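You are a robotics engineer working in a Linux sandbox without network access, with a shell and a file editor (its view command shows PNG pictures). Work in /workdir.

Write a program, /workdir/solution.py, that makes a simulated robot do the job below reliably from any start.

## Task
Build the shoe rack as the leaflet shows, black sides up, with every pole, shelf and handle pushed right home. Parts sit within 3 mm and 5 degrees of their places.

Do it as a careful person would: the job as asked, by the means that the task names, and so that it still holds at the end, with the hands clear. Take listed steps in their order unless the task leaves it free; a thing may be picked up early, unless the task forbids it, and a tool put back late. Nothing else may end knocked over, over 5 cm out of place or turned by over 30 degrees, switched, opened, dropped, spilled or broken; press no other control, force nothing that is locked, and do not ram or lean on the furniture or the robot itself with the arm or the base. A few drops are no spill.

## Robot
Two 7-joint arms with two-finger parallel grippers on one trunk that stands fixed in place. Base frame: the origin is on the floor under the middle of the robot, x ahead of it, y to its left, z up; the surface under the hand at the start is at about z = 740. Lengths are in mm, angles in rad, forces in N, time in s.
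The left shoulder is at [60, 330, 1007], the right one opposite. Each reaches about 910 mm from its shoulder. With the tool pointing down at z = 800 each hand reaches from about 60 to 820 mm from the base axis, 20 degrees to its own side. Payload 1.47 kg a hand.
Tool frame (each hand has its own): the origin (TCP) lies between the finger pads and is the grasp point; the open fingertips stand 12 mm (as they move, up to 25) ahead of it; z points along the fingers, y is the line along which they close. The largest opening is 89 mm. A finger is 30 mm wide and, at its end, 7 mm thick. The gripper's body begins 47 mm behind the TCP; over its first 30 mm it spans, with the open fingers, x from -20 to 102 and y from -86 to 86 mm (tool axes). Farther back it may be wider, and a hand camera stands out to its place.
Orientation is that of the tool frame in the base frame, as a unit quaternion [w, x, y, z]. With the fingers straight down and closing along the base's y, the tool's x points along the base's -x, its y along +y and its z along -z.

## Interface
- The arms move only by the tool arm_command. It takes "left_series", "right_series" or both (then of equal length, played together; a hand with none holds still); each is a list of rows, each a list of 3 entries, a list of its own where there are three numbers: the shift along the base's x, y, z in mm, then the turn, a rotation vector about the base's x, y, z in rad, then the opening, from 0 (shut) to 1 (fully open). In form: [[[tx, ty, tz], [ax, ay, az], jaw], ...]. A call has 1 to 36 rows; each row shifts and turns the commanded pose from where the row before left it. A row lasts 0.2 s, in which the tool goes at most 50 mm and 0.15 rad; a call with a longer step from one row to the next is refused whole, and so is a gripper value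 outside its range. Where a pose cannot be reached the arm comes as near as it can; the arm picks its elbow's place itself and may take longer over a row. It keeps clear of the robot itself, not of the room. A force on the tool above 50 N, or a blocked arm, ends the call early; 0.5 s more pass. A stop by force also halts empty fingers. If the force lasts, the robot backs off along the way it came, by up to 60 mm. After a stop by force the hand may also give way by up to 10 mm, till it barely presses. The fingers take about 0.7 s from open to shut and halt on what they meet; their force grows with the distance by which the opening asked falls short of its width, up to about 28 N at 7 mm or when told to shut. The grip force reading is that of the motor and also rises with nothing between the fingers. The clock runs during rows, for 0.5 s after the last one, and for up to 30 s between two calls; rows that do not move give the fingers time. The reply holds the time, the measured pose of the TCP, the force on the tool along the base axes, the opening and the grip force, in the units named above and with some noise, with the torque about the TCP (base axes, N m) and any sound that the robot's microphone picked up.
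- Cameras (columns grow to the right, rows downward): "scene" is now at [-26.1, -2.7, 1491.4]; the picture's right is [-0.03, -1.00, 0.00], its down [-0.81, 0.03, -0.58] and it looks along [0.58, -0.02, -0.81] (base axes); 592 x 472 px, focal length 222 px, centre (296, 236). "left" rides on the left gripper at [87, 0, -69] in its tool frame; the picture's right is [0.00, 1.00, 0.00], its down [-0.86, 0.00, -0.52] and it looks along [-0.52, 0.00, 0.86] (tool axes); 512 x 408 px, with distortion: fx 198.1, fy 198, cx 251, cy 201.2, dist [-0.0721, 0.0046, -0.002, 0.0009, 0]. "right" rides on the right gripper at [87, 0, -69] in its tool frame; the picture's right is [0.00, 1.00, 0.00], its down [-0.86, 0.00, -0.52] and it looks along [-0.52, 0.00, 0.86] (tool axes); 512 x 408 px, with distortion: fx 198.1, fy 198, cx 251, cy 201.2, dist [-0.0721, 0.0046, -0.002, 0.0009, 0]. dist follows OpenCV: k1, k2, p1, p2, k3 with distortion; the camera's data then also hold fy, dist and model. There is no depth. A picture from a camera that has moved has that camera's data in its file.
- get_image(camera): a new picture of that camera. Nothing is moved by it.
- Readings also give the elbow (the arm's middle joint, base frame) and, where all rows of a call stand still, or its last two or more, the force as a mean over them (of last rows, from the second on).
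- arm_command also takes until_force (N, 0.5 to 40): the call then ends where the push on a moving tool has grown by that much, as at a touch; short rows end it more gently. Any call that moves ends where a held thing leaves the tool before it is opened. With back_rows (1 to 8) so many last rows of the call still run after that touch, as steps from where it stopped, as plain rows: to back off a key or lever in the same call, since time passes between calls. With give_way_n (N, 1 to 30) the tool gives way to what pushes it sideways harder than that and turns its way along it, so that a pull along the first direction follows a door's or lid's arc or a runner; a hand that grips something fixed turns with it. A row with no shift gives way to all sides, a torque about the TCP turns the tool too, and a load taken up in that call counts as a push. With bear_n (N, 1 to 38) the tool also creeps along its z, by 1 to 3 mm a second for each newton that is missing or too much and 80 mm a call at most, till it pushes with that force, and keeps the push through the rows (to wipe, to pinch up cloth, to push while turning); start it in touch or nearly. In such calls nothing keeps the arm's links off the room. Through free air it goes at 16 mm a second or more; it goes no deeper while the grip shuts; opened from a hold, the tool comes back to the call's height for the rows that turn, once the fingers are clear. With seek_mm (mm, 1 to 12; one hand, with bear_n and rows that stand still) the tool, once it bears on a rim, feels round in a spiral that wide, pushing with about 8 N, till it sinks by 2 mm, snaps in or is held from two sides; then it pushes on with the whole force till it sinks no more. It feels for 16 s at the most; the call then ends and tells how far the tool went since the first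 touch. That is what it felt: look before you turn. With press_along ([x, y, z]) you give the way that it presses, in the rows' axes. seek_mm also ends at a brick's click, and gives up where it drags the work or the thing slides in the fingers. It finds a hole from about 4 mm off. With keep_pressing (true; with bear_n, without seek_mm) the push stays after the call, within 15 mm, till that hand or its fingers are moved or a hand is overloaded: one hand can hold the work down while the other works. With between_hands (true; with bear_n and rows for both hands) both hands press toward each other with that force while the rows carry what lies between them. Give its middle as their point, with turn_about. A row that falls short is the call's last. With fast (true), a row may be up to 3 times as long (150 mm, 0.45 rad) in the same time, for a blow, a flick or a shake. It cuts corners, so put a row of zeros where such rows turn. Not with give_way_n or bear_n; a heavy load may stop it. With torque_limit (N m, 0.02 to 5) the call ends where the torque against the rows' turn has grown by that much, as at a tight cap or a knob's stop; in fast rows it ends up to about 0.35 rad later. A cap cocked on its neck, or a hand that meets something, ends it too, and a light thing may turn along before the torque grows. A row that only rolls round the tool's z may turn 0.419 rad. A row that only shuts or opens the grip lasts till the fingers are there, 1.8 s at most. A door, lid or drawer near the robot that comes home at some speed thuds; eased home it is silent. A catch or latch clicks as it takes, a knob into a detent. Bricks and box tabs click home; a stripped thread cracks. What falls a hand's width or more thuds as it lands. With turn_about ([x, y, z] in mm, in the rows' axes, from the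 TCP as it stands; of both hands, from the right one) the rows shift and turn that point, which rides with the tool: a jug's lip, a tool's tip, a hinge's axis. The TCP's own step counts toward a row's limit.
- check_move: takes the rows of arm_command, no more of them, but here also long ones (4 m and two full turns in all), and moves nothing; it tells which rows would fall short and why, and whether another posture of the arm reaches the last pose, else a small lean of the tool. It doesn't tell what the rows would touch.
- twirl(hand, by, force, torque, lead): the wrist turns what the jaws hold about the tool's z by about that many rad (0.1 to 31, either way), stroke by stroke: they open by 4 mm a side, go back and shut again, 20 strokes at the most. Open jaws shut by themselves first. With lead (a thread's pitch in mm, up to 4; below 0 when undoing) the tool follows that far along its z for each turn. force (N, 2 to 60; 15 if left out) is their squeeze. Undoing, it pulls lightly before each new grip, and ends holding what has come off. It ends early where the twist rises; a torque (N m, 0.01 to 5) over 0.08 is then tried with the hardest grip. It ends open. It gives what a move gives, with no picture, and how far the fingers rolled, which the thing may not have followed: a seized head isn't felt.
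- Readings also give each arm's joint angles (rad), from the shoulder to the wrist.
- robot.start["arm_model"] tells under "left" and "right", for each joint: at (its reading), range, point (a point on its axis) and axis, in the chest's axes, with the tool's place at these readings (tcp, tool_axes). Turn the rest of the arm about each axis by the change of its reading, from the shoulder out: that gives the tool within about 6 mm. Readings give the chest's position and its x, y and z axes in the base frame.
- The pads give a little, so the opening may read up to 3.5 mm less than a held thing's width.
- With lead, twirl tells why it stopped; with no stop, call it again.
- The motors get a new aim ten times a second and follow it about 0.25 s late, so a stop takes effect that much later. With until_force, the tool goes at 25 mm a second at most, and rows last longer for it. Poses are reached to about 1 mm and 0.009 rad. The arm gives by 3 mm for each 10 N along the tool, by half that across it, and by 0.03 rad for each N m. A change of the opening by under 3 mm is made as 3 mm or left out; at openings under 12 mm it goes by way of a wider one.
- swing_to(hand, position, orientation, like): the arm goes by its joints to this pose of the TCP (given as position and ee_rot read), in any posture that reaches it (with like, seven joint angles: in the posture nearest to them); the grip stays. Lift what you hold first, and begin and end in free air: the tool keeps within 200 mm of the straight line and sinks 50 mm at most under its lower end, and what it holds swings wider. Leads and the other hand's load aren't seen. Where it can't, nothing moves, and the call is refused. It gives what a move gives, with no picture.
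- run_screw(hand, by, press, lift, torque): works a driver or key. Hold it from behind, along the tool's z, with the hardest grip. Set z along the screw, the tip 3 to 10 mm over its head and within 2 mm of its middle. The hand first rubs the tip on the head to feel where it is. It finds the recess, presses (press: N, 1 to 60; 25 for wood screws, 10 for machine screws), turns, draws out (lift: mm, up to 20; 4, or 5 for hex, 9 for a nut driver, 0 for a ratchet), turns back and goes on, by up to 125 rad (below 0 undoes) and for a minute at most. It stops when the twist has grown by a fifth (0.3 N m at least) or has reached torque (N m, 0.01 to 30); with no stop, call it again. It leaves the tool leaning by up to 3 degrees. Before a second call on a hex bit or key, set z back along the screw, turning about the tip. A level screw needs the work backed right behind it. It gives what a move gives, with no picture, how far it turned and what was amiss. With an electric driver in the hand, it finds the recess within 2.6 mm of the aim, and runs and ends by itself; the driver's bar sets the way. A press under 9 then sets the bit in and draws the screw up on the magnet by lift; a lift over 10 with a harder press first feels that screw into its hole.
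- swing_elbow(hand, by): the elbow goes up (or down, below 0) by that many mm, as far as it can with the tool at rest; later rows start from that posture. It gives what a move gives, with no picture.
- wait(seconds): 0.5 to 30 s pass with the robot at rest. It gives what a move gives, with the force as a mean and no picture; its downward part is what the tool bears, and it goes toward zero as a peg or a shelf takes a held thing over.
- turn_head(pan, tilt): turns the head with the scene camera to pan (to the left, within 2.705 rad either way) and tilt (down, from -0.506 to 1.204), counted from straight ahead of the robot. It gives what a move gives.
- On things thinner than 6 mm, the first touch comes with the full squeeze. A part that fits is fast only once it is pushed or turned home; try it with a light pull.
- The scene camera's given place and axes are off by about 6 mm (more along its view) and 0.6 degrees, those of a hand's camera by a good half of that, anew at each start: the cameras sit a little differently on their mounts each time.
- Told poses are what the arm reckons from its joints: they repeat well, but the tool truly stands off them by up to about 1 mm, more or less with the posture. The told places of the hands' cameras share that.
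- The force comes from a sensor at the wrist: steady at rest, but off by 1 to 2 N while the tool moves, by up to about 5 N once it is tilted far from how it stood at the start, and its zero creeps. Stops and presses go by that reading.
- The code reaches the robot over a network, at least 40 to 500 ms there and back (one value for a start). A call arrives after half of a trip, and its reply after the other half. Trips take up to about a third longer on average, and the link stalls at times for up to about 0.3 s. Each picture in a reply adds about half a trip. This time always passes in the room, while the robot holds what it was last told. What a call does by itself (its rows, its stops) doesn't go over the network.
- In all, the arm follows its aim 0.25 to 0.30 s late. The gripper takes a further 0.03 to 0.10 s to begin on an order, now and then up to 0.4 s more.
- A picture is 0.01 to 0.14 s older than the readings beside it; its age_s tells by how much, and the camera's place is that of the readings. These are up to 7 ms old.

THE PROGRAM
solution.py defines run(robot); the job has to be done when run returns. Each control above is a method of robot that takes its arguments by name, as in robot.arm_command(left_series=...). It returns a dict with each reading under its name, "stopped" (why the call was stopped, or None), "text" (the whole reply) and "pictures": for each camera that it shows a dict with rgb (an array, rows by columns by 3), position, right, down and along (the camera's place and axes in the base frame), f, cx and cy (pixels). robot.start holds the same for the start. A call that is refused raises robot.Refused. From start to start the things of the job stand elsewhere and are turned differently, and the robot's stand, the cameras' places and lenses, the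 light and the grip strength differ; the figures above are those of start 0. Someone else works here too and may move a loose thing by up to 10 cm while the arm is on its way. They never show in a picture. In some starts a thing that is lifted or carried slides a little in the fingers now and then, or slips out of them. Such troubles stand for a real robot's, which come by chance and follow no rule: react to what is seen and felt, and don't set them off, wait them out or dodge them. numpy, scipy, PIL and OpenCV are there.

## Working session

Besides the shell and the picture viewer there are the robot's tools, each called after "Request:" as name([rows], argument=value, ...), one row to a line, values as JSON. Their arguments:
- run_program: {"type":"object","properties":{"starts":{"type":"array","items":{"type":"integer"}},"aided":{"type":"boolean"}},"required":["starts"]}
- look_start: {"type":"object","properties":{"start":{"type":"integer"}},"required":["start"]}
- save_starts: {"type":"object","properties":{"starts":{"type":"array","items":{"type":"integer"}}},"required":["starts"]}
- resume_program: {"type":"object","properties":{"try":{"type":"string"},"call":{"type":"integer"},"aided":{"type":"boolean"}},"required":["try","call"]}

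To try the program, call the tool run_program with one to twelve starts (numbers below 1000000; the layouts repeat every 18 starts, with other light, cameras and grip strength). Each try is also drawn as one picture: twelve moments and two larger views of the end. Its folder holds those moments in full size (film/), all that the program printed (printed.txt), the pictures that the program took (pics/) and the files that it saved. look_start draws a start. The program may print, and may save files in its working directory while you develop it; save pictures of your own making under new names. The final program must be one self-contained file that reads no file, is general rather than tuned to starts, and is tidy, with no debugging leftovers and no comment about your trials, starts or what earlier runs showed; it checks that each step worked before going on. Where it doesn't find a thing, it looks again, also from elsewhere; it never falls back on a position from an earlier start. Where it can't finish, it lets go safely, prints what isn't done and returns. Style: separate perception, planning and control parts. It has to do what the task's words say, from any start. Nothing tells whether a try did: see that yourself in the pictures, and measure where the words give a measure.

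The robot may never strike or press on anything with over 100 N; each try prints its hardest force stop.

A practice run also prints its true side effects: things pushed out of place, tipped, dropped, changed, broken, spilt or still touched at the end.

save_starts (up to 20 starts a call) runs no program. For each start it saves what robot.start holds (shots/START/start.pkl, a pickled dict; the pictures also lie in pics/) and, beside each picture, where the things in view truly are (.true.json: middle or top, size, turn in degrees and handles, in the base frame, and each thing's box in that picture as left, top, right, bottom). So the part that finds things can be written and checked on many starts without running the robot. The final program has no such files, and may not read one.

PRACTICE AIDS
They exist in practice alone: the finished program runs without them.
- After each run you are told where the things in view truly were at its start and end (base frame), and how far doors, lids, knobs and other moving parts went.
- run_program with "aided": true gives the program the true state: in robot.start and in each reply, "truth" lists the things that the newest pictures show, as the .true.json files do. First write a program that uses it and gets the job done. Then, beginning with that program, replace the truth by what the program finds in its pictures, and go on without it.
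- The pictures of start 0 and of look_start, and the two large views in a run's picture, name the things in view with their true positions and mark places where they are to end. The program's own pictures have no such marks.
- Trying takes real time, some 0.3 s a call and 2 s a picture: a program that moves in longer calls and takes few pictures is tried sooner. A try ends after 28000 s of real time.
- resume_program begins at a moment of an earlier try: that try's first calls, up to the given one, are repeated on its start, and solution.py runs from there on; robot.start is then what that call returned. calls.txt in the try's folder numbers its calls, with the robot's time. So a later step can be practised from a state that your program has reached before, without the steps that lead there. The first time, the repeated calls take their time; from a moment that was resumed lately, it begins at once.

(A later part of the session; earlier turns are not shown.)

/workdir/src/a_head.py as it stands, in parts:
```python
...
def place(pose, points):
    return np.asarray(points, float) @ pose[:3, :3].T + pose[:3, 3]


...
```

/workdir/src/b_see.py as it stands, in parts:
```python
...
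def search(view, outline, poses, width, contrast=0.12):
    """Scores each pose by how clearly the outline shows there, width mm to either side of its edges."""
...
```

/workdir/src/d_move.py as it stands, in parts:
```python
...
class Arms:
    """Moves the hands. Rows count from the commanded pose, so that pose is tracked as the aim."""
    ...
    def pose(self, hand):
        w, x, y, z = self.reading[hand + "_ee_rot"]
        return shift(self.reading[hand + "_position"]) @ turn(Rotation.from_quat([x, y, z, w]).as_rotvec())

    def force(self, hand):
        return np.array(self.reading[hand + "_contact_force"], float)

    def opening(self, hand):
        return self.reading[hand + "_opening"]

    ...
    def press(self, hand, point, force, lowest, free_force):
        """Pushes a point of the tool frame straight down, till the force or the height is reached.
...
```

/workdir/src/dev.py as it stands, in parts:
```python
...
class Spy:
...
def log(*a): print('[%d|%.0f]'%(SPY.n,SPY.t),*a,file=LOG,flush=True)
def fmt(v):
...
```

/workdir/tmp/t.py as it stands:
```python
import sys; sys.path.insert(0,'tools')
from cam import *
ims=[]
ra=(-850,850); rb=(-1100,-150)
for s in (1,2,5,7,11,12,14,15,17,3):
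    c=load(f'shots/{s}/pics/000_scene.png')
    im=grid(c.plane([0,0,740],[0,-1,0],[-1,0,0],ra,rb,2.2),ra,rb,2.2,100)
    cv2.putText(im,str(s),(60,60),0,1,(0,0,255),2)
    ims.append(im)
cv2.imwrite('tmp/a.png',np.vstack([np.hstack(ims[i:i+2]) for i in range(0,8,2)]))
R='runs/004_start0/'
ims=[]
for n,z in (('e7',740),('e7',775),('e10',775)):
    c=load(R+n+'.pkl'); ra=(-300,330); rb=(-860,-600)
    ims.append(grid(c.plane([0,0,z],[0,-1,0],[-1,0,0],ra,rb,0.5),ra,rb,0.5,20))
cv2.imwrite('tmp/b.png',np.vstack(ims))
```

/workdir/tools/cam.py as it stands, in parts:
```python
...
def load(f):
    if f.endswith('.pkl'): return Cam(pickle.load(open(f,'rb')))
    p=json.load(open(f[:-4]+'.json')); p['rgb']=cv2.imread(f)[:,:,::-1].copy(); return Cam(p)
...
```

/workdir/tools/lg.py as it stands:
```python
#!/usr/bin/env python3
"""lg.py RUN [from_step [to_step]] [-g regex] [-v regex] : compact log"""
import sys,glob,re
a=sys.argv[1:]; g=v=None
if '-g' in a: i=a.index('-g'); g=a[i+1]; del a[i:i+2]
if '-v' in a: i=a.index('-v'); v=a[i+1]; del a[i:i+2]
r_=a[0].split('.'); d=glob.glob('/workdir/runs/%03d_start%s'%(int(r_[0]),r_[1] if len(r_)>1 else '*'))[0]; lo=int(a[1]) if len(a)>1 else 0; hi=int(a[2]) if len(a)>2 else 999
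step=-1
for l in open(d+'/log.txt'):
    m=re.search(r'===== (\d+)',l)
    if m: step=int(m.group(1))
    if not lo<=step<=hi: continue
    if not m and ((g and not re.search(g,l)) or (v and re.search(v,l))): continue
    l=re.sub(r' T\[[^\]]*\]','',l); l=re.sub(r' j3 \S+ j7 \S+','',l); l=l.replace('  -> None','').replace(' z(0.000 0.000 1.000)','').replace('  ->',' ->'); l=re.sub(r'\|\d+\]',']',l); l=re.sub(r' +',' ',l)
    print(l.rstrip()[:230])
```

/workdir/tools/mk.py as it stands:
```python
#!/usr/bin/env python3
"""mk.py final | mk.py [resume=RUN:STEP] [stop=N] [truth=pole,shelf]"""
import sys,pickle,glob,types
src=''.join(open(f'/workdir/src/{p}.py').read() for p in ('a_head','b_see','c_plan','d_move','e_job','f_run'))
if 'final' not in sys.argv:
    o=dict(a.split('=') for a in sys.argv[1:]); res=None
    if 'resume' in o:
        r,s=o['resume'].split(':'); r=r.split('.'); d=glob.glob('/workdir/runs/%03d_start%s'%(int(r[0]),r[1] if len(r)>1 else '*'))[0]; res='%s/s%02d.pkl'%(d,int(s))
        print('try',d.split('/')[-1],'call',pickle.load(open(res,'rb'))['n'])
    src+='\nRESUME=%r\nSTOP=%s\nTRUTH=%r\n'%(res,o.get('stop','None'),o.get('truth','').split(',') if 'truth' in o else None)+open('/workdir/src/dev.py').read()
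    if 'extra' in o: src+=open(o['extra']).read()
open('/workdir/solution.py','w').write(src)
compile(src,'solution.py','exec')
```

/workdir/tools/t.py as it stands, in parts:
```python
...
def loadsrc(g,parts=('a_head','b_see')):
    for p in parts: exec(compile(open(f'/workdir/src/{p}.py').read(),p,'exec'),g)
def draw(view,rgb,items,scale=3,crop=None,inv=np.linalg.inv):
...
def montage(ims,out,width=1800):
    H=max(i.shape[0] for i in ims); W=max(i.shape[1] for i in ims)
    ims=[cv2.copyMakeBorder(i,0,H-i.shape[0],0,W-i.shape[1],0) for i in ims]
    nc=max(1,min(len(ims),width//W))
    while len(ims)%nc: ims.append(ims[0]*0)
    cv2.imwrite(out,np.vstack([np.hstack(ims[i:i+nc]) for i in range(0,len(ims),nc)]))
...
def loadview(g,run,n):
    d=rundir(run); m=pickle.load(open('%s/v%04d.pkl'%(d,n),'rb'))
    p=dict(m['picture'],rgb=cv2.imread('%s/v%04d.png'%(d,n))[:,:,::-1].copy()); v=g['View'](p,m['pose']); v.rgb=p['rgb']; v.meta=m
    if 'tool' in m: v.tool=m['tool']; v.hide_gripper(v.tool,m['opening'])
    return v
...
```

```bash
cd /workdir; python3 tools/lg.py 48.61 17 18 -v 'best_|route|raise_elbow|>> .* row 1$|travel|=====' | cut -c1-190 | head -130
```

```text
[632] ===== 17 left handle
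[637] grip -> 26.100 left at <300.1 422.3 1180.0 y20.73 z(0.000 -0.002 -1.000)> F[-0.3 0.1 1.1] o26.1 sw16
[642] view 642 left
[642] find_on_table -> (<243.1 124.2 748.5 y-0.45>, 0.688)
[642] find_handle -> <243.1 124.2 748.5 y-0.45>
[644] view 644 left
[648] align left at <295.8 132.1 801.7 y89.43 z(0.050 -0.002 -0.999)> F[-0.5 -0.2 0.7] o26.1 sw-1
[649] touch -> True left at <296.1 131.4 766.2 y89.35 z(0.047 -0.002 -0.999)> F[-0.7 0.1 1.9] o26.1 sw-0
[651] grip -> 14.700 left at <296.0 131.4 767.1 y89.43 z(0.050 -0.002 -0.999)> F[-0.3 -0.1 1.1] o14.7 sw-0
[657] view 657 left
[657] HELD handle truth-belief [ 0.3 -1.4 0.2] tilt 94 yaw -173.0
[657] find_sockets -> {(-1, 1):[ 385.4 193.1 1128. ], (1, 1):[ 589. 184. 1128.]}
[661] view 661 left
[661] HELD handle truth-belief [0.1 0.5 0.4] tilt 50 yaw 88.0
[661] find_held_handle -> <402.6 138.1 1175.6 y-92.47 z(0.029 0.678 0.734)>
[665] align left at <496.9 207.4 1201.2 y-2.59 z(-0.045 -0.999 0.023)> F[0. 0. 1.] o14.7 sw-1
[666] steady_force -> [0. 0.2 1.1] left at <496.8 207.4 1201.2 y-2.59 z(-0.045 -0.999 0.023)> F[0. 0.2 1.1] o14.7 sw-1
[667] touch -> True left at <496.7 208.2 1194.9 y-2.51 z(-0.044 -0.999 0.025)> F[0.1 0.2 1.9] o14.7 sw-2
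[668] EXC Miss('the handle did not go into its sockets')
[668] ===== 17 left handle
[673] view 673 left
[673] HELD handle truth-belief [ 1.2 -1.1 0.7] tilt 90 yaw 177.0
[673] find_sockets -> {(-1, 1):[ 385.3 192.5 1128. ], (1, 1):[ 588.6 183.2 1128. ]}
[676] view 676 left
[676] HELD handle truth-belief [ 1.6 -0.1 -0.2] tilt 49 yaw 87.0
[676] find_held_handle -> <404.0 137.5 1175.1 y-92.30 z(0.038 0.697 0.716)>
[683] align left at <497.0 207.2 1202.6 y-3.01 z(-0.052 -0.997 -0.055)> F[0. 0.2 1. ] o14.7 sw-0
[684] steady_force -> [0.1 0.1 1. ] left at <497.0 207.0 1203.0 y-3.01 z(-0.052 -0.997 -0.055)> F[0.1 0.1 1. ] o14.7 sw-0
[685] touch -> True left at <496.9 207.1 1196.0 y-3.00 z(-0.052 -0.997 -0.051)> F[0.1 0.1 1.6] o14.7 sw-1
[686] EXC Miss('the handle did not go into its sockets')
[686] ===== 17 left handle
[691] view 691 left
[691] HELD handle truth-belief [-0.4 -0.4 2.1] tilt 90 yaw 177.0
[691] find_sockets -> {(-1, 1):[ 385.1 192.8 1128. ], (1, 1):[ 588. 183.8 1128. ]}
[694] view 694 left
[694] HELD handle truth-belief [ 1.5 -0.5 0.2] tilt 49 yaw 88.0
[694] find_held_handle -> <405.5 139.5 1176.3 y-93.18 z(0.031 0.688 0.725)>
[701] align left at <495.8 211.0 1204.0 y-2.52 z(-0.044 -0.993 -0.112)> F[-0.2 0.5 0.6] o14.7 sw1
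[702] steady_force -> [0. 0.3 0.7] left at <495.9 211.1 1204.0 y-2.36 z(-0.041 -0.993 -0.112)> F[0. 0.3 0.7] o14.7 sw1
[703] touch -> True left at <495.7 211.0 1197.7 y-2.36 z(-0.041 -0.993 -0.110)> F[-0.2 0.2 1.5] o14.7 sw1
[704] EXC Miss('the handle did not go into its sockets')
[704] ===== 17 left handle
[709] view 709 left
[709] HELD handle truth-belief [ 0. -1.2 1.2] tilt 84 yaw 162.0
[709] find_sockets -> {(-1, 1):[ 385. 193. 1128.], (1, 1):[ 588.2 184.1 1128. ]}
[712] view 712 left
[712] HELD handle truth-belief [0.9 0.7 1.3] tilt 50 yaw 87.0
[712] find_held_handle -> <404.8 141.1 1177.0 y-92.40 z(0.036 0.669 0.742)>
[717] align left at <495.8 204.6 1204.4 y-2.45 z(-0.042 -0.987 -0.157)> F[-0.1 0.3 1. ] o14.7 sw2
[718] steady_force -> [-0.2 0.1 0.8] left at <495.9 204.8 1204.5 y-2.45 z(-0.042 -0.987 -0.158)> F[-0.2 0.1 0.8] o14.7 sw2
[719] touch -> True left at <495.5 204.4 1191.0 y-2.44 z(-0.042 -0.987 -0.157)> F[ 0. -0.1 1.6] o14.7 sw2
[727] press -> (1177.719, 42.000) left at <495.8 205.0 1181.9 y-2.36 z(-0.041 -0.988 -0.150)> F[-0.4 0.3 2.7] o14.7 sw1
[729] steady_force -> [-0.3 0. -2.1] left at <495.8 204.6 1184.9 y-2.44 z(-0.042 -0.987 -0.152)> F[-0.3 0. -2.1] o14.7 sw1
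[731] grip -> 30.300 left at <495.6 205.0 1181.5 y-2.36 z(-0.041 -0.988 -0.147)> F[-0.2 0.3 1.1] o30.3 sw1
[732] FAKE SHIFT 16.63322626018723 69.5435186752667
[733] grip -> 0.000 left at <499.0 264.4 1190.4 y-2.20 z(-0.038 -0.988 -0.150)> F[-0.3 0.1 1. ] o0.0 sw-4
[737] align left at <506.5 255.8 1232.9 y-9.41 z(0.087 -0.015 -0.996)> F[-0.3 0.1 0.5] o0.0 sw1
[738] touch -> False left at <505.9 256.0 1204.8 y-9.52 z(0.087 -0.017 -0.996)> F[-0.4 -0.1 0.9] o0.0 sw3
[740] press -> (1171.568, 0.200) left at <505.9 256.0 1196.8 y-9.52 z(0.087 -0.017 -0.996)> F[-0.6 0.2 0.6] o0.0 sw4
[743] grip -> 60.000 left at <410.3 247.6 1316.1 y-13.32 z(0.334 -0.077 -0.939)> F[-0.5 -0.1 0.8] o60.0 sw20
[744] view 744 left
[744] find_on_table -> (<478.7 -18.9 1082.0 y-2.47>, 0.990)
[744] find_shelf_outline -> (<478.3 -27.4 1082.0 y-2.47>, 0.410)
[744] find_rack_end -> (<478.1 -31.9 1082.0 y-2.51>, 0.677)
[744] track_rack -> 88.672
[744] EXC Mishap('the part was not under the fingers that were to press it')
[744] ===== 17 left handle
[745] grip -> 0.000 left at <410.3 247.6 1316.1 y-13.32 z(0.334 -0.077 -0.939)> F[-0.5 -0.2 0.8] o0.0 sw20
[747] align left at <499.1 166.6 1233.6 y-20.53 z(0.082 -0.031 -0.996)> F[-0.3 0.1 0.8] o0.0 sw-2
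[748] touch -> False left at <499.0 165.8 1206.4 y-20.53 z(0.082 -0.031 -0.996)> F[-0.7 -0.2 0.7] o0.0 sw0
[750] press -> (1172.981, 0.000) left at <499.4 165.8 1198.3 y-20.53 z(0.082 -0.031 -0.996)> F[-0.6 -0.2 0.9] o0.0 sw1
[753] grip -> 60.000 left at <407.9 175.8 1316.6 y-24.10 z(0.314 -0.133 -0.940)> F[-0.6 -0.1 1.1] o60.0 sw14
[754] view 754 left
[754] find_on_table -> (<479.2 -15.7 1082.0 y-2.39>, 0.795)
[754] find_shelf_outline -> (<479.2 -14.9 1082.0 y-2.43>, 0.686)
[754] find_rack_end -> (<479.7 -4.6 1082.0 y-2.39>, 0.653)
[754] track_rack -> 27.391
[754] EXC Mishap('the part was not under the fingers that were to press it')
[754] ===== 17 left handle
[755] grip -> 0.000 left at <407.9 175.8 1316.5 y-24.10 z(0.314 -0.133 -0.940)> F[-0.4 -0.3 0.9] o0.0 sw14
[756] align left at <500.6 194.5 1232.3 y-17.15 z(0.083 -0.027 -0.996)> F[-0.9 -0.1 0.8] o0.0 sw-1
[757] touch -> True left at <500.7 194.5 1212.1 y-17.15 z(0.085 -0.027 -0.996)> F[-0.7 0.2 1.2] o0.0 sw1
[763] press -> (1184.053, 42.100) left at <500.4 193.8 1210.5 y-17.39 z(0.086 -0.031 -0.996)> F[-0.7 0.8 3.6] o0.0 sw1
[764] press_home -> -1.947
[765] align left at <560.8 193.4 1235.3 y-15.31 z(0.245 -0.065 -0.967)> F[-0.8 0.1 0.7] o0.0 sw-3
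[766] touch -> True left at <561.1 193.2 1211.6 y-15.43 z(0.247 -0.065 -0.967)> F[-0.7 0.3 1.1] o0.0 sw-1
[769] press -> (1174.974, 9.900) left at <560.4 194.4 1202.2 y-14.96 z(0.259 -0.070 -0.963)> F[-0.1 1.6 3.5] o0.0 sw1
[772] grip -> 60.000 left at <407.1 198.0 1316.0 y-20.54 z(0.318 -0.124 -0.940)> F[-0.4 0.1 0.9] o60.0 sw13
[773] view 773 left
[773] find_on_table -> (<478.9 -10.5 1082.0 y-2.43>, 0.816)
[773] find_shelf_outline -> (<478.7 -15.5 1082.0 y-2.44>, 0.734)
[773] find_rack_end -> (<478.8 -16.1 1082.0 y-2.35>, 0.741)
[773] track_rack -> 11.567
[773] EXC Mishap('the part was not under the fingers that were to press it')
[773] ===== 17 left handle
[774] grip -> 0.000 left at <407.1 198.0 1316.0 y-20.54 z(0.318 -0.124 -0.940)> F[-0.4 0.1 1. ] o0.0 sw13
[775] align left at <499.0 183.2 1233.8 y-18.55 z(0.088 -0.029 -0.996)> F[-0.6 0.3 1.3] o0.0 sw-1
[776] touch -> True left at <499.6 181.9 1212.7 y-18.55 z(0.087 -0.026 -0.996)> F[-0.5 -0.1 1.4] o0.0 sw0
[782] press -> (1185.856, 43.200) left at <499.1 182.7 1212.2 y-18.43 z(0.088 -0.030 -0.996)> F[-0.5 -0.1 3.6] o0.0 sw1
[783] press_home -> -0.144
[784] align left at <560.1 181.5 1234.7 y-16.20 z(0.246 -0.075 -0.966)> F[-0.5 0. 1. ] o0.0 sw-2
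[785] touch -> True left at <560.4 181.8 1214.1 y-16.34 z(0.248 -0.076 -0.966)> F[-0.5 -0.1 2. ] o0.0 sw-1
[791] press -> (1185.984, 35.100) left at <559.3 182.4 1213.9 y-16.31 z(0.249 -0.080 -0.965)> F[-0.3 -0.1 3.4] o0.0 sw-1
[792] press_home -> -0.016
[794] align left at <434.6 184.9 1233.0 y-21.24 z(0.084 -0.028 -0.996)> F[-0.6 0. 1. ] o0.0 sw5
[795] touch -> True left at <434.7 184.8 1212.7 y-21.24 z(0.084 -0.028 -0.996)> F[-0.4 -0.1 1.2] o0.0 sw6
[800] press -> (1185.861, 36.300) left at <434.7 184.7 1212.0 y-21.34 z(0.085 -0.032 -0.996)> F[-0.3 0.1 3.6] o0.0 sw6
[801] press_home -> -0.139
[801] ===== 18 right handle
[804] grip -> 26.100 right at <299.3 -459.3 1179.5 y-28.24 z(-0.000 -0.000 -1.000)> F[0. 0.7 1.3] o26.1 sw19
[808] view 808 right
[808] find_on_table -> (<264.1 -184.9 748.5 y-5.29>, 0.829)
[808] find_handle -> <264.1 -184.9 748.5 y-5.29>
[810] view 810 right
[814] align right at <312.1 -197.0 800.9 y-95.22 z(0.203 -0.019 -0.979)> F[-0.2 0.6 1.3] o26.1 sw0
[815] touch -> True right at <311.8 -197.3 768.4 y-95.21 z(0.202 -0.018 -0.979)> F[-1. 0.3 3.9] o26.1 sw-1
[817] grip -> 14.700 right at <311.7 -196.2 769.4 y-95.22 z(0.203 -0.019 -0.979)> F[0.2 1.2 2.2] o14.7 sw-1
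[824] view 824 right
[824] HELD handle truth-belief [105. 503.8 -59.2] tilt 0 yaw 88.0
[824] find_sockets -> {(-1, -1):[ 370. -215. 1128.], (1, -1):[ 574.3 -222.2 1128. ]}
[828] view 828 right
[828] HELD handle truth-belief [ 93.3 327.9 -39.2] tilt 0 yaw 88.0
[828] find_held_handle -> <392.0 -159.8 1173.9 y87.67 z(-0.021 -0.648 0.761)>
[835] align right at <478.9 -240.8 1195.5 y-2.00 z(0.032 0.976 0.217)> F[-0.2 1.2 1.1] o14.7 sw1
[836] steady_force -> [-0.3 1.1 0.9] right at <478.9 -240.8 1195.5 y-2.00 z(0.032 0.976 0.217)> F[-0.3 1.1 0.9] o14.7 sw1
[837] touch -> True right at <479.1 -241.3 1184.0 y-1.91 z(0.031 0.976 0.217)> F[-0.4 1.7 0.8] o14.7 sw-1
[845] press -> (1174.808, 36.200) right at <478.5 -241.5 1171.3 y-2.20 z(0.037 0.976 0.214)> F[-0.1 -1. 4.6] o14.7 sw-2
[847] steady_force -> [-0.5 -1.4 1.8] right at <478.5 -241.1 1173.8 y-2.07 z(0.034 0.977 0.208)> F[-0.5 -1.4 1.8] o14.7 sw-1
[849] steady_force -> [-0.4 -0.7 1.9] right at <478.1 -241.2 1176.7 y-1.99 z(0.033 0.978 0.208)> F[-0.4 -0.7 1.9] o14.7 sw-1
[851] steady_force -> [-0.1 0.7 0.9] right at <478.9 -240.5 1179.9 y-2.16 z(0.035 0.977 0.208)> F[-0.1 0.7 0.9] o14.7 sw-0
```

```bash
cd /workdir; grep -a '^\[8[3-7][0-9]' runs/048_start61/log.txt | sed -n '/^\[835/,/^\[870/p' | sed -E 's/ j3.*//; s/ +/ /g' | cut -c1-210; python3 - <<'E'
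import glob,pickle,re
for f in sorted(glob.glob('runs/048_start61/v08[2-7][0-9].pkl')):
    m=pickle.load(open(f,'rb'))
    print(f[-9:],m['name'],[(t['name'][-5:],t['centre'],t['yaw'],t['tilt']) for t in m['truth'] or [] if t['name'].endswith(('handle','shelf')) and t['centre'][2]>1000])
E
cat > tmp/v.py <<'E'
import sys; sys.path.insert(0,'tools')
from t import *
G=globals(); loadsrc(G)
ims=[]
for n in (661,828,858,860):
    try: V=loadview(G,'48.61',n)
    except Exception as e: continue
    ims.append(draw(V,V.rgb,[],2))
montage(ims,'tmp/o.png',2100)
E
python3 tmp/v.py
```

```text
[835|1469] align -> None right at <478.9 -240.8 1195.5 y-2.00 z(0.032 0.976 0.217)> F[-0.2 1.2 1.1] T[-0.17, 0.01, -0.04] o14.7
[836|1471] steady_force -> [-0.3 1.1 0.9] right at <478.9 -240.8 1195.5 y-2.00 z(0.032 0.976 0.217)> F[-0.3 1.1 0.9] T[-0.14, 0.01, -0.05] o14.7
[837|1474] touch -> True right at <479.1 -241.3 1184.0 y-1.91 z(0.031 0.976 0.217)> F[-0.4 1.7 0.8] T[-0.14, 0.0, 0.0] o14.7
[845|1484] press -> (1174.808, 36.200) right at <478.5 -241.5 1171.3 y-2.20 z(0.037 0.976 0.214)> F[-0.1 -1. 4.6] T[-0.08, 0.3, 0.07] o14.7
[847|1488] steady_force -> [-0.5 -1.4 1.8] right at <478.5 -241.1 1173.8 y-2.07 z(0.034 0.977 0.208)> F[-0.5 -1.4 1.8] T[-0.21, 0.05, 0.06] o14.7
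[849|1491] steady_force -> [-0.4 -0.7 1.9] right at <478.1 -241.2 1176.7 y-1.99 z(0.033 0.978 0.208)> F[-0.4 -0.7 1.9] T[-0.19, 0.1, 0.12] o14.7
[851|1494] steady_force -> [-0.1 0.7 0.9] right at <478.9 -240.5 1179.9 y-2.16 z(0.035 0.977 0.208)> F[-0.1 0.7 0.9] T[-0.16, 0.01, -0.04] o14.7
[853|1498] travel -> None right at <478.7 -240.7 1211.7 y-2.18 z(0.038 0.975 0.218)> F[-0.1 0.8 1.1] T[-0.18, 0.01, -0.04] o14.7
[853|1498] EXC Miss('the handle did not go into its sockets')
[853|1498] ===== 18 right handle
[853|1498] route [(479, -241, 1252), (300, -456, 1252), (300, -456, 1180)] gap 19 stretch 534
[854|1500] travel -> None right at <418.9 -312.0 1251.7 y-10.35 z(0.134 0.923 -0.361)> F[-0.2 0.9 1.4] T[-0.29, 0.02, -0.05] o14.7
[855|1502] travel -> None right at <359.5 -384.5 1252.3 y-19.92 z(0.122 0.551 -0.826)> F[0. 0.8 1.2] T[-0.22, 0.02, -0.02] o14.7
[856|1505] travel -> None right at <300.2 -455.1 1179.4 y-27.91 z(0.003 -0.003 -1.000)> F[0. 0.7 1.1] T[-0.1, 0.0, 0.0] o14.7
[856|1505] route [(384, -291, 1228)] gap 78 stretch 463
[857|1507] travel -> None right at <384.3 -289.7 1227.4 y-2.13 z(0.457 -0.016 -0.890)> F[0.3 1. 1.1] T[-0.12, 0.1, -0.05] o14.7
[858|1507] view 858 right
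[858|1507] HELD handle truth-belief [107.2 531.1 -56.3] tilt 0 yaw 88.0
[858|1507] find_sockets -> {} 
[858|1507] best_stance -> (0.330, 0.349) 
[858|1507] route [(392, -216, 1317)] gap 78 stretch 552
[859|1509] travel -> None right at <392.9 -215.0 1316.0 y19.18 z(0.326 0.113 -0.938)> F[0.3 1. 1.1] T[-0.16, 0.11, -0.05] o14.7
[860|1509] view 860 right
[860|1509] HELD handle truth-belief [ 90.7 455.4 -145. ] tilt 0 yaw 88.0
[860|1509] find_on_table -> (<484.4 23.2 1082.0 y-2.55 z(0.000 0.000 1.000)>, 0.795) 
[860|1509] find_shelf_outline -> (<483.9 15.0 1082.0 y-2.48 z(0.000 0.000 1.000)>, 0.405) 
[860|1509] find_rack_end -> (<483.8 11.2 1082.0 y-2.56 z(0.000 0.000 1.000)>, 0.518) 
[860|1509] EXC Mishap('the rack was not found')
[860|1509] ===== 18 right handle
[860|1509] route [(384, -291, 1228)] gap 78 stretch 552
[861|1511] travel -> None right at <384.2 -290.6 1227.1 y-2.01 z(0.455 -0.016 -0.890)> F[0. 0.9 1.2] T[-0.11, 0.11, -0.06] o14.7
[862|1511] view 862 right
[862|1511] HELD handle truth-belief [107.3 532. -56. ] tilt 0 yaw 88.0
[862|1511] find_sockets -> {} 
[862|1511] best_stance -> (0.330, 0.349) 
[862|1511] route [(392, -216, 1317)] gap 78 stretch 552
[863|1513] travel -> None right at <392.8 -215.3 1316.2 y18.69 z(0.328 0.114 -0.938)> F[0.2 0.7 0.8] T[-0.11, 0.08, -0.03] o14.7
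[864|1513] view 864 right
[864|1513] HELD handle truth-belief [ 90.9 455.7 -145.1] tilt 0 yaw 88.0
[864|1513] find_on_table -> (<484.7 23.8 1082.0 y-2.61 z(0.000 0.000 1.000)>, 0.788) 
[864|1513] find_shelf_outline -> (<484.1 14.9 1082.0 y-2.54 z(0.000 0.000 1.000)>, 0.440) 
[864|1513] find_rack_end -> (<484.0 11.4 1082.0 y-2.60 z(0.000 0.000 1.000)>, 0.524) 
[864|1513] EXC Mishap('the rack was not found')
[864|1513] ===== 18 right handle
[864|1513] route [(384, -291, 1228)] gap 78 stretch 552
[865|1516] travel -> None right at <384.4 -290.1 1227.4 y-1.79 z(0.457 -0.013 -0.890)> F[0.1 0.7 1.1] T[-0.1, 0.12, -0.05] o14.7
[866|1516] view 866 right
[866|1516] HELD handle truth-belief [106.9 531.5 -56.3] tilt 0 yaw 88.0
[866|1516] find_sockets -> {} 
[866|1516] best_stance -> (0.330, 0.349) 
[866|1516] route [(392, -216, 1317)] gap 78 stretch 552
[867|1518] travel -> None right at <391.9 -215.3 1316.7 y18.96 z(0.325 0.110 -0.939)> F[0.1 0.7 0.9] T[-0.1, 0.06, -0.03] o14.7
[868|1518] view 868 right
[868|1518] HELD handle truth-belief [ 91.8 455.8 -145.7] tilt 0 yaw 88.0
[868|1518] find_on_table -> (<484.1 23.3 1082.0 y-2.52 z(0.000 0.000 1.000)>, 0.795) 
[868|1518] find_shelf_outline -> (<483.6 14.4 1082.0 y-2.48 z(0.000 0.000 1.000)>, 0.429) 
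[868|1518] find_rack_end -> (<483.6 10.7 1082.0 y-2.60 z(0.000 0.000 1.000)>, 0.524) 
[868|1518] EXC Mishap('the rack was not found')
[868|1518] ===== 18 right handle
[868|1518] route [(384, -291, 1228)] gap 78 stretch 552
[869|1520] >> heard: thud
[869|1520] >> stopped in row 3 (right hand): the held thing left the tool; the commanded pose is now the measured one
[869|1520] EXC Slip('the part slipped out of the right hand')
[869|1520] ===== 18 right handle
[869|1520] route [(300, -456, 1180)] gap 95 stretch 463
[870|1522] travel -> None right at <299.7 -455.8 1180.1 y-27.66 z(-0.000 -0.002 -1.000)> F[0.1 0.8 1.2] T[-0.11, 0.01, 0.0] o0.0
v0824.pkl right [('shelf', [479.0, -15.0, 1105.0], 88.0, 0), ('andle', [487.0, 187.0, 1151.0], 88.0, 0)]
v0828.pkl right [('shelf', [479.0, -15.0, 1105.0], 88.0, 0), ('andle', [487.0, 187.0, 1151.0], 88.0, 0)]
v0858.pkl right [('shelf', [482.0, 12.0, 1106.0], 88.0, 0), ('andle', [491.0, 214.0, 1153.0], 88.0, 0)]
v0860.pkl right [('shelf', [482.0, 12.0, 1106.0], 88.0, 0), ('andle', [491.0, 214.0, 1153.0], 88.0, 0)]
v0862.pkl right [('shelf', [482.0, 12.0, 1106.0], 88.0, 0), ('andle', [491.0, 214.0, 1153.0], 88.0, 0)]
v0864.pkl right [('shelf', [482.0, 12.0, 1106.0], 88.0, 0), ('andle', [491.0, 214.0, 1153.0], 88.0, 0)]
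v0866.pkl right [('shelf', [482.0, 12.0, 1106.0], 88.0, 0), ('andle', [491.0, 214.0, 1153.0], 88.0, 0)]
v0868.pkl right [('shelf', [482.0, 12.0, 1106.0], 88.0, 0), ('andle', [491.0, 214.0, 1153.0], 88.0, 0)]
v0875.pkl right [('shelf', [482.0, 12.0, 1106.0], 88.0, 0), ('andle', [491.0, 214.0, 1153.0], 88.0, 0)]
v0877.pkl right [('shelf', [482.0, 12.0, 1106.0], 88.0, 0), ('andle', [491.0, 214.0, 1153.0], 88.0, 0)]
```

View /workdir/tmp/o.png

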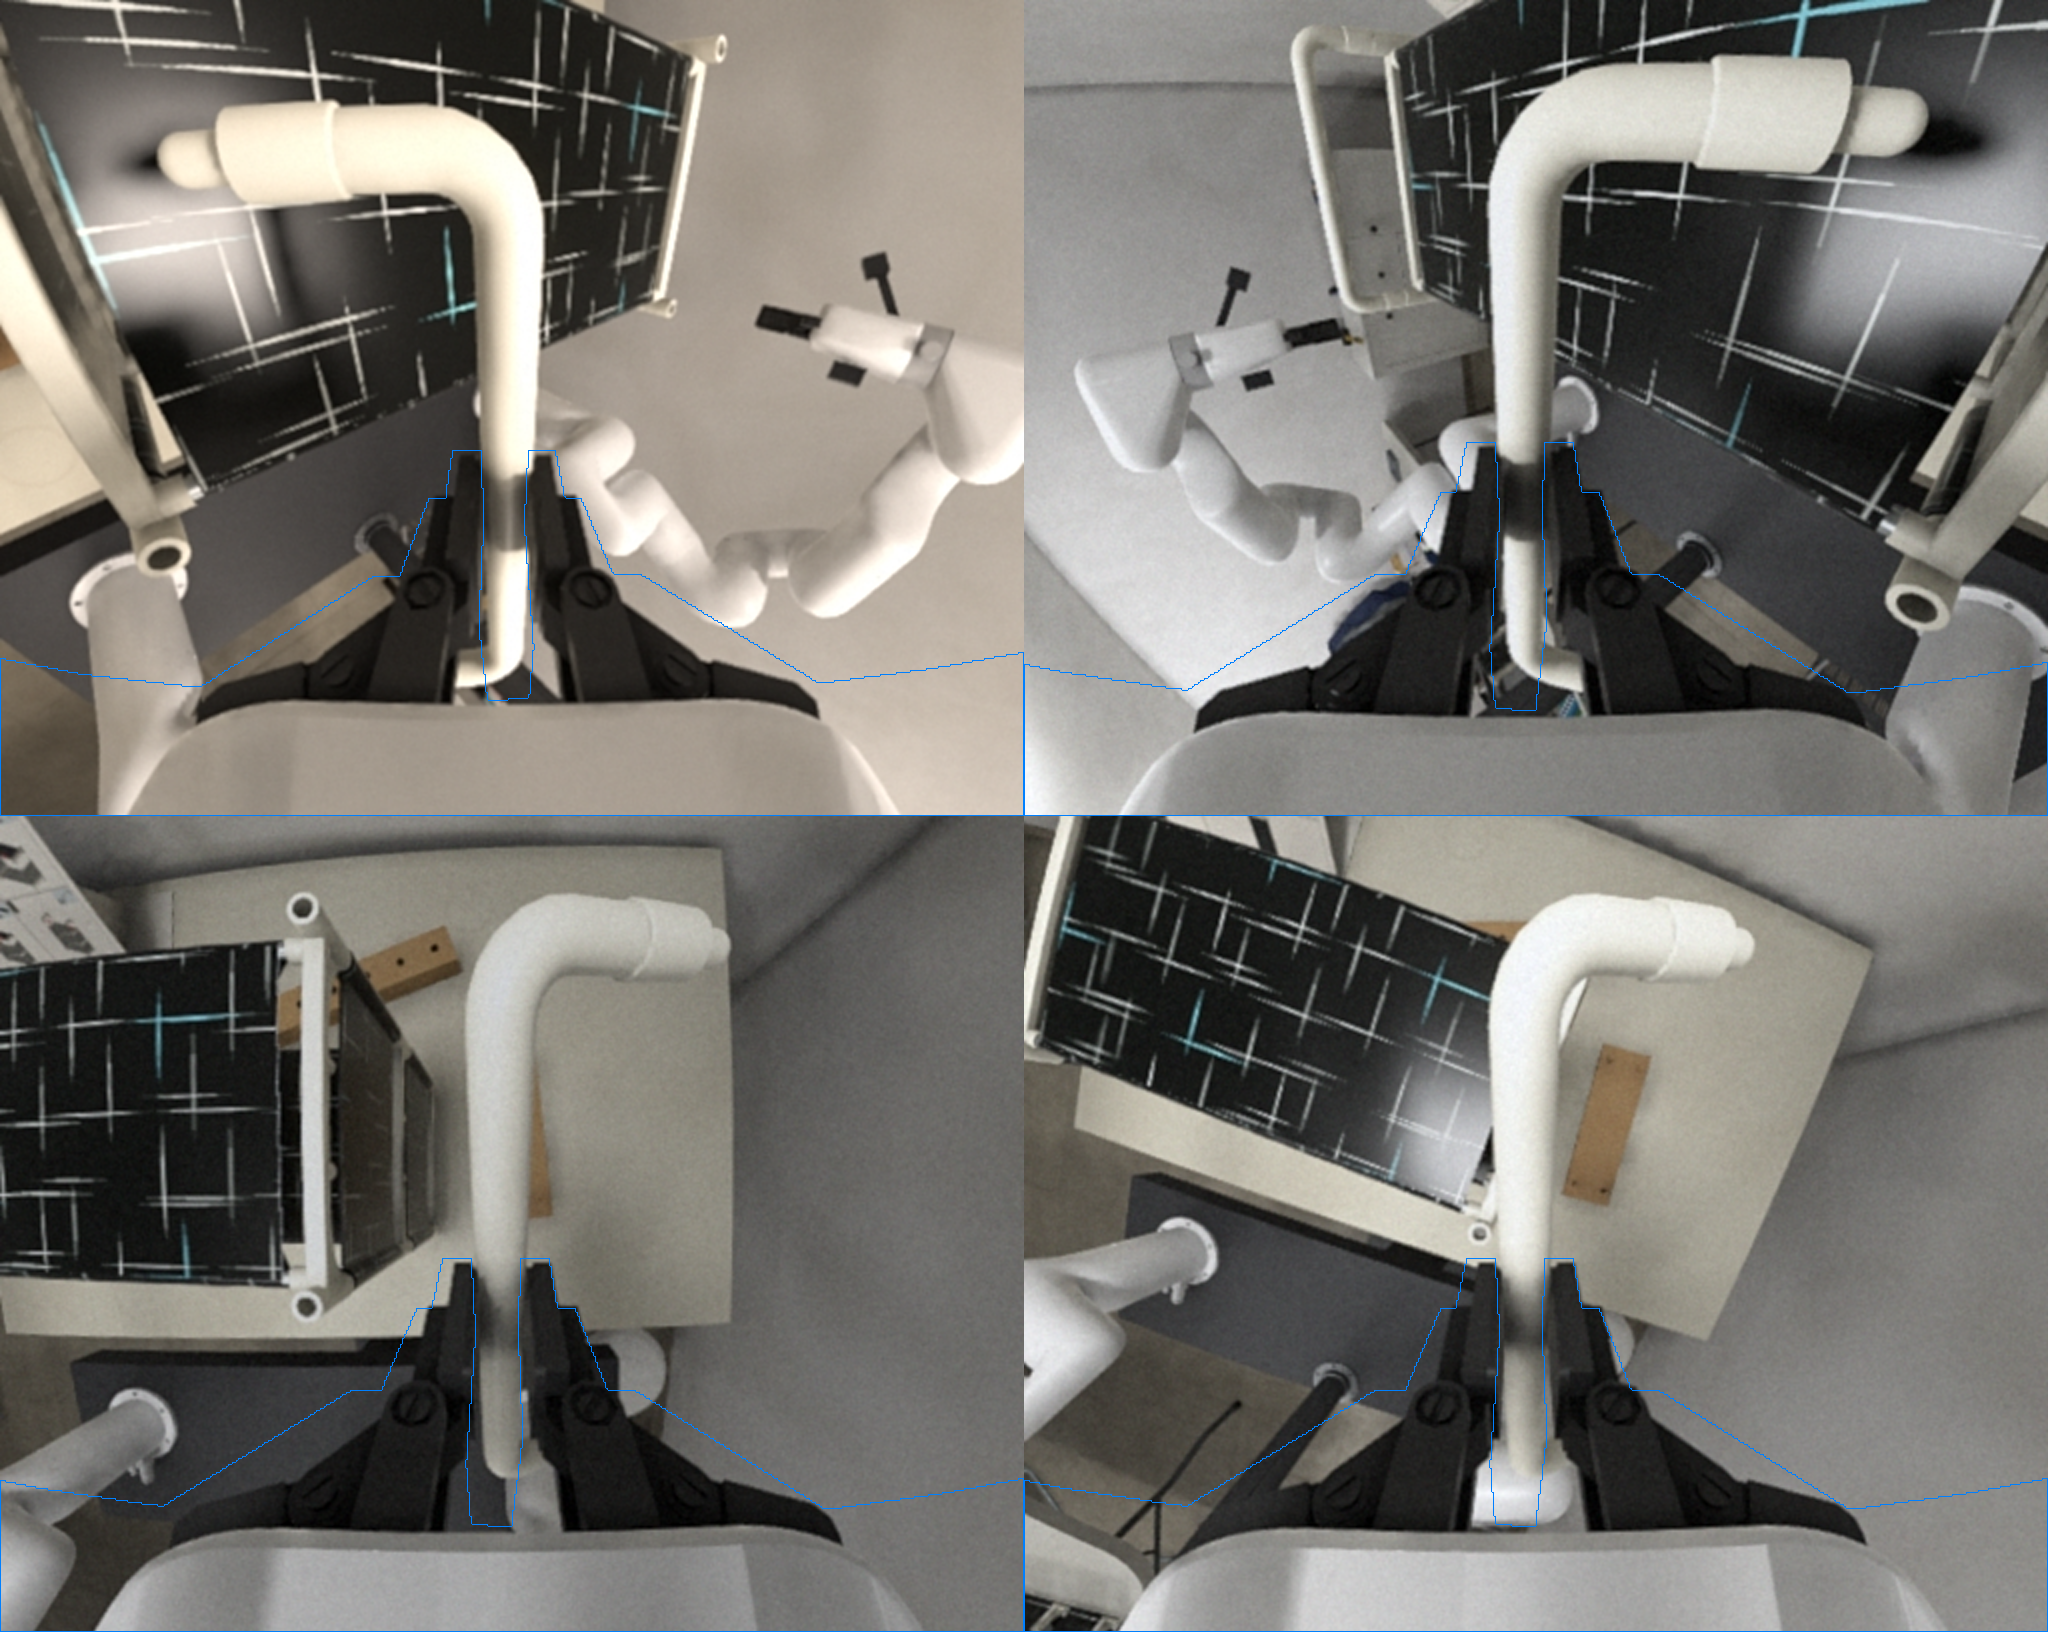

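```bash
cd /workdir; cat > tmp/x_rep.py <<'E'
def run(robot):
    global SPY
    SPY=Spy(robot); a=Arms(SPY); hand='right'; a.jaw[hand]=0.0
    def show():
        t=robot.get_image(camera='scene')['truth']; r=a.reading
        print(fmt(a.pose(hand)),a.force(hand),r[hand+'_wrist_torque'],a.opening(hand),[(x['name'][-5:],x['centre'],x['yaw'],x['tilt']) for x in t if x['name'].endswith(('shelf','handle')) and x['centre'][1]<100])
    show()
    f=Arms.follow
    def g(s,*aa,**k):
        r=f(s,*aa,**k); show(); return r
    Arms.follow=g
    bar=np.array([-8.0,0,19.0]); print(place(a.pose(hand),bar))
    a.press(hand,bar,44.0,1177.0,np.array([-0.3,1.1,0.9]))
E
python3 tools/mk.py extra=tmp/x_rep.py
```

```text
(no output)
```

Request:
resume_program(try="048_start61", call=837, aided=true)

```text
start 61: the program ran to its end; ended at 1489 s after 17 calls; force stops 0; side effects: sr handle is still touched; picture: runs/049_start61/film.png
truly, at the start (base frame, mm): cloth shelf middle [477.0, -14.0, 763.0], turned -93.0 degrees; cloth shelf middle [475.0, 455.0, 763.0], turned 0.0 degrees; cloth shelf middle [486.0, -493.0, 763.0], turned 0.0 degrees; steel pole middle [647.0, 117.0, 825.0], turned -71.0 degrees; steel pole middle [665.0, 70.0, 825.0], turned -71.0 degrees; steel pole middle [678.0, 25.0, 825.0], turned -71.0 degrees; steel pole middle [695.0, -23.0, 825.0], turned -71.0 degrees; sleeved panel middle [500.0, 247.0, 812.0], turned -85.0 degrees; sleeved panel middle [507.0, -289.0, 812.0], turned -85.0 degrees; steel pole middle [711.0, -70.0, 825.0], turned -71.0 degrees; steel pole middle [729.0, -115.0, 825.0], turned -71.0 degrees; steel pole middle [748.0, -166.0, 825.0], turned -71.0 degrees; steel pole middle [763.0, -211.0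, 825.0], turned -71.0 degrees; sleeved panel middle [496.0, 296.0, 812.0], turned -85.0 degrees; sleeved panel middle [512.0, -339.0, 812.0], turned -85.0 degrees; rack handle middle [267.0, 124.0, 748.0], turned 0.0 degrees
truly, at the end (base frame, mm): cloth shelf middle [480.0, -15.0, 763.0], turned -92.0 degrees; cloth shelf middle [480.0, -10.0, 934.0], turned -92.0 degrees; cloth shelf middle [481.0, -3.0, 1105.0], turned 88.0 degrees; steel pole middle [590.0, 192.0, 1020.0], turned -66.0 degrees; steel pole middle [387.0, 199.0, 1020.0], turned -56.0 degrees; steel pole middle [589.0, 186.0, 848.0], turned -30.0 degrees; sleeved panel middle [487.0, 189.0, 846.0], turned -92.0 degrees; sleeved panel middle [472.0, -216.0, 846.0], turned -92.0 degrees; steel pole middle [574.0, -219.0, 848.0], turned -46.0 degrees; steel pole middle [372.0, -205.0, 1019.0], turned -48.0 degrees; steel pole middle [575.0, -213.0, 1019.0], turned -68.0 degrees; sleeved panel middle [489.0, 195.0, 1017.0], turned -92.0 degrees; sleeved panel middle [474.0, -209.0, 1017.0], turned -93.0 degrees; rack handle middle [489.0, 199.0, 1153.0], turned 88.0 degrees; rack handle middle [474.0, -215.0, 1155.0], turned -92.0 degrees; peg board middle [510.0, -314.0, 760.0], turned -85.0 degrees
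<479.1 -241.1 1184.1 y-1.91 z(0.031 0.976 0.217)> [-0.4  1.7  0.8] [-0.14, 0.0, 0.0] 14.7 [('shelf', [480.0, -16.0, 763.0], -92.0, 0), ('shelf', [480.0, -16.0, 934.0], -92.0, 0), ('shelf', [481.0, -17.0, 1105.0], 88.0, 0)]
[ 471.7 -222.3 1188.2]
<478.2 -241.2 1182.6 y-1.90 z(0.031 0.973 0.231)> [-0.2  1.3 13.8] [0.09, 0.4, 0.03] 15.3 [('shelf', [480.0, -16.0, 763.0], -92.0, 0), ('shelf', [480.0, -16.0, 934.0], -92.0, 0), ('shelf', [480.0, -17.0, 1105.0], 88.0, 0)]
<479.0 -241.6 1181.4 y-1.86 z(0.029 0.972 0.232)> [-0.3  0.5 28.1] [0.43, 0.54, 0.03] 15.3 [('shelf', [480.0, -16.0, 763.0], -92.0, 0), ('shelf', [480.0, -15.0, 934.0], -92.0, 0), ('shelf', [481.0, -16.0, 1105.0], 88.0, 0)]
<478.8 -243.0 1179.5 y-1.88 z(0.029 0.974 0.224)> [-0.9 -2.1 35. ] [0.59, 0.53, 0.16] 15.3 [('shelf', [480.0, -15.0, 763.0], -92.0, 0), ('shelf', [481.0, -12.0, 934.0], -92.0, 0), ('shelf', [482.0, -8.0, 1104.0], 88.0, 0)]
<479.3 -242.2 1176.8 y-2.09 z(0.034 0.976 0.215)> [-0.6 -2.6 37.2] [0.65, 0.42, 0.22] 15.3 [('shelf', [480.0, -15.0, 763.0], -92.0, 0), ('shelf', [481.0, -9.0, 934.0], -92.0, 0), ('shelf', [483.0, -1.0, 1104.0], 88.0, 0)]
<479.4 -241.0 1175.3 y-2.00 z(0.033 0.975 0.218)> [-0.2 -2.  38.8] [0.66, 0.39, 0.09] 15.3 [('shelf', [480.0, -15.0, 763.0], -92.0, 0), ('shelf', [481.0, -7.0, 933.0], -92.0, 0), ('shelf', [483.0, 3.0, 1104.0], 88.0, 0)]
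<478.6 -240.5 1174.6 y-2.09 z(0.034 0.975 0.218)> [ 0.2 -1.7 41.1] [0.7, 0.45, -0.01] 15.3 [('shelf', [480.0, -15.0, 763.0], -92.0, 0), ('shelf', [480.0, -6.0, 933.0], -92.0, 0), ('shelf', [483.0, 5.0, 1104.0], 88.0, 0)]
<478.7 -241.1 1173.4 y-2.11 z(0.033 0.975 0.221)> [ 0.  -1.6 42.5] [0.72, 0.47, 0.05] 15.3 [('shelf', [480.0, -15.0, 763.0], -92.0, 0), ('shelf', [480.0, -5.0, 933.0], -92.0, 0), ('shelf', [483.0, 6.0, 1104.0], 88.0, 0)]
<479.0 -242.0 1176.6 y-2.33 z(0.038 0.974 0.225)> [-0.5 -1.5  8.8] [-0.15, 0.35, 0.03] 14.7 [('shelf', [480.0, -15.0, 763.0], -92.0, 0), ('shelf', [480.0, -10.0, 934.0], -92.0, 0), ('shelf', [482.0, -3.0, 1105.0], 88.0, 0)]
```

```bash
cd /workdir; python3 - <<'E'
import glob,re,numpy as np
rows=[]
for d in sorted(glob.glob('runs/04[5-8]_start*')):
    L=open(d+'/log.txt').readlines(); first=set(); step=None
    for i,l in enumerate(L):
        m=re.search(r'===== (\d+)',l)
        if m: step=int(m.group(1))
        m=re.search(r'find_held_handle +-> <(\S+) (\S+) (\S+) y(\S+) z\((\S+) (\S+) (\S+)\)',l)
        if m:
            h=re.search(r'truth-belief \[(.*)\] tilt (\d+)',L[i-1]); e=np.array(h.group(1).split(),float) if h else np.ones(3)*99
            roll=np.degrees(np.arcsin(float(m.group(7))))
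            print(d[5:],step,'first' if step not in first else 'again','meas %.1f'%roll,'| truth',(h.group(2),e) if np.abs(e).max()<20 else '-'); first.add(step)
E
cat tmp/hh.py | head -50
```

```text
045_start36 17 first meas 49.4 | truth ('50', array([0.2, 0.4, 0.5]))
045_start36 18 first meas 50.0 | truth -
045_start37 17 first meas 50.0 | truth ('50', array([-0.6, -0.6,  1.5]))
045_start37 18 first meas 50.1 | truth -
045_start38 17 first meas 49.4 | truth ('51', array([ 0.3, -0.1,  0.9]))
045_start38 18 first meas 49.6 | truth -
045_start39 17 first meas 47.9 | truth ('50', array([-1. ,  0.3, -0.1]))
045_start39 18 first meas 49.2 | truth -
045_start41 17 first meas 48.9 | truth ('50', array([-0.2,  0.3,  0.1]))
045_start41 18 first meas 49.4 | truth -
045_start43 17 first meas 49.1 | truth ('51', array([ 0.3, -0.3,  0.5]))
045_start43 18 first meas 50.4 | truth -
045_start47 17 first meas 50.6 | truth ('51', array([0.3, 0.5, 0.7]))
045_start47 18 first meas 49.4 | truth -
045_start49 17 first meas 48.9 | truth ('50', array([ 0.2,  1.5, -0.4]))
045_start49 18 first meas 50.3 | truth -
045_start50 17 first meas 48.1 | truth ('50', array([ 0.6,  1.3, -0.2]))
045_start50 18 first meas 49.0 | truth -
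045_start51 17 first meas 44.8 | truth ('46', array([ 0.3, -0.9, -0.5]))
045_start51 18 first meas 44.8 | truth -
046_start40 17 first meas 50.3 | truth ('50', array([-0.1,  0.3,  0.4]))
046_start40 18 first meas 49.6 | truth -
046_start53 17 first meas 50.0 | truth ('50', array([-0.6, -0.7,  1.3]))
046_start54 17 first meas 49.2 | truth ('50', array([-0.6, -0.3,  0.3]))
046_start54 18 first meas 49.6 | truth -
046_start56 17 first meas 49.8 | truth ('50', array([ 1.1,  1. , -0.8]))
046_start56 18 first meas 50.4 | truth -
046_start57 17 first meas 49.6 | truth ('50', array([-0.1,  0.5,  0.7]))
046_start57 18 first meas 49.6 | truth -
046_start59 17 first meas 50.1 | truth ('50', array([ 0.1, -0. ,  0.3]))
046_start59 18 first meas 50.0 | truth -
046_start60 17 first meas 49.9 | truth ('50', array([-0.6,  0.1,  0.3]))
046_start60 18 first meas 50.7 | truth -
046_start62 17 first meas 49.8 | truth ('51', array([-0.6,  0.5,  0.3]))
046_start62 18 first meas 48.7 | truth -
046_start63 17 first meas 47.7 | truth ('50', array([-0.6, -0.1,  0.5]))
046_start63 18 first meas 49.0 | truth -
046_start64 17 first meas 49.1 | truth ('50', array([0.9, 0.7, 1. ]))
046_start64 18 first meas 50.6 | truth -
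046_start66 17 first meas 47.8 | truth ('50', array([1.1, 0.2, 0. ]))
046_start66 18 first meas 49.8 | truth -
046_start70 17 first meas 49.8 | truth ('50', array([1.1, 0.5, 0.1]))
046_start70 18 first meas 49.5 | truth -
047_start60 18 first meas 50.6 | truth ('51', array([ 1.3, -0.5,  0.6]))
048_start53 17 first meas 49.0 | truth ('50', array([-0.6,  0.3, -0. ]))
048_start53 18 first meas 51.4 | truth -
048_start55 17 first meas 50.3 | truth ('50', array([-0.4,  0.2,  1.5]))
048_start55 18 first meas 46.3 | truth -
048_start58 17 first meas 50.6 | truth ('51', array([ 0.9,  0.4, -0.2]))
048_start58 18 first meas 48.8 | truth -
048_start61 17 first meas 47.2 | truth ('50', array([0.1, 0.5, 0.4]))
048_start61 17 again meas 45.7 | truth ('49', array([ 1.6, -0.1, -0.2]))
048_start61 17 again meas 46.5 | truth ('49', array([ 1.5, -0.5,  0.2]))
048_start61 17 again meas 47.9 | truth ('50', array([0.9, 0.7, 1.3]))
048_start61 18 first meas 49.6 | truth -
import sys,re; sys.path.insert(0,'tools')
from t import *
G=globals(); loadsrc(G)
np.set_printoptions(precision=1,suppress=True)
def cases():
    for d in sorted(glob.glob('runs/03[5-9]_start*')+glob.glob('runs/04[0-9]_start*')):
        run='%d.%s'%(int(d[5:8]),d.split('start')[1]); step=None; view=None; held=None
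        try: L=open(d+'/log.txt').readlines()
        except: continue
        for l in L:
            m=re.search(r'view (\d+) (left|right)',l)
            if m: view=(int(m.group(1)),m.group(2))
            m=re.search(r'find_held_handle +-> <(\S+) (\S+) (\S+) y(\S+) z\((\S+) (\S+) (\S+)\)',l)
            if m:
                v=[float(x) for x in m.groups()]; z=unit(v[4:7]); yaw=v[3]*DEG
                x=np.array([np.cos(yaw),np.sin(yaw),0]); x[2]=-(x@z)/z[2]
                yield run,view,frame(v[:3],z,x)
if __name__=='__main__':
  ims=[]
  for run,(n,hand),pose in cases():
    V=loadview(G,run,n); c=place(pose,(25,0,0))
    ts=[t for t in V.meta['truth'] or [] if t['name'].endswith('handle') and np.linalg.norm(t['centre']-c)<30]
    loc=inverse(V.tool)@pose
    print(run,n,hand,'fit roll %.1f'%(np.arcsin(pose[2,2])/DEG),'truth',ts and (ts[0]['tilt'],np.array(ts[0]['centre'])-c),'bar in tool',place(loc,(HANDLE_HEIGHT,0,0)),'cam',place(inverse(V.tool),V.eye))
    if (run,hand) in (('42.19','left'),('42.10','right')):
        ims.append(draw(V,V.rgb,[(handle_outline,pose),(handle_outline,nudge(pose,(0,0,0,0,5*DEG,0),(HANDLE_HEIGHT,0,0)))],4,(40,20,300,260) if hand=='left' else (212,20,472,260)))
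  montage(ims,'tmp/a.png',2100)
```

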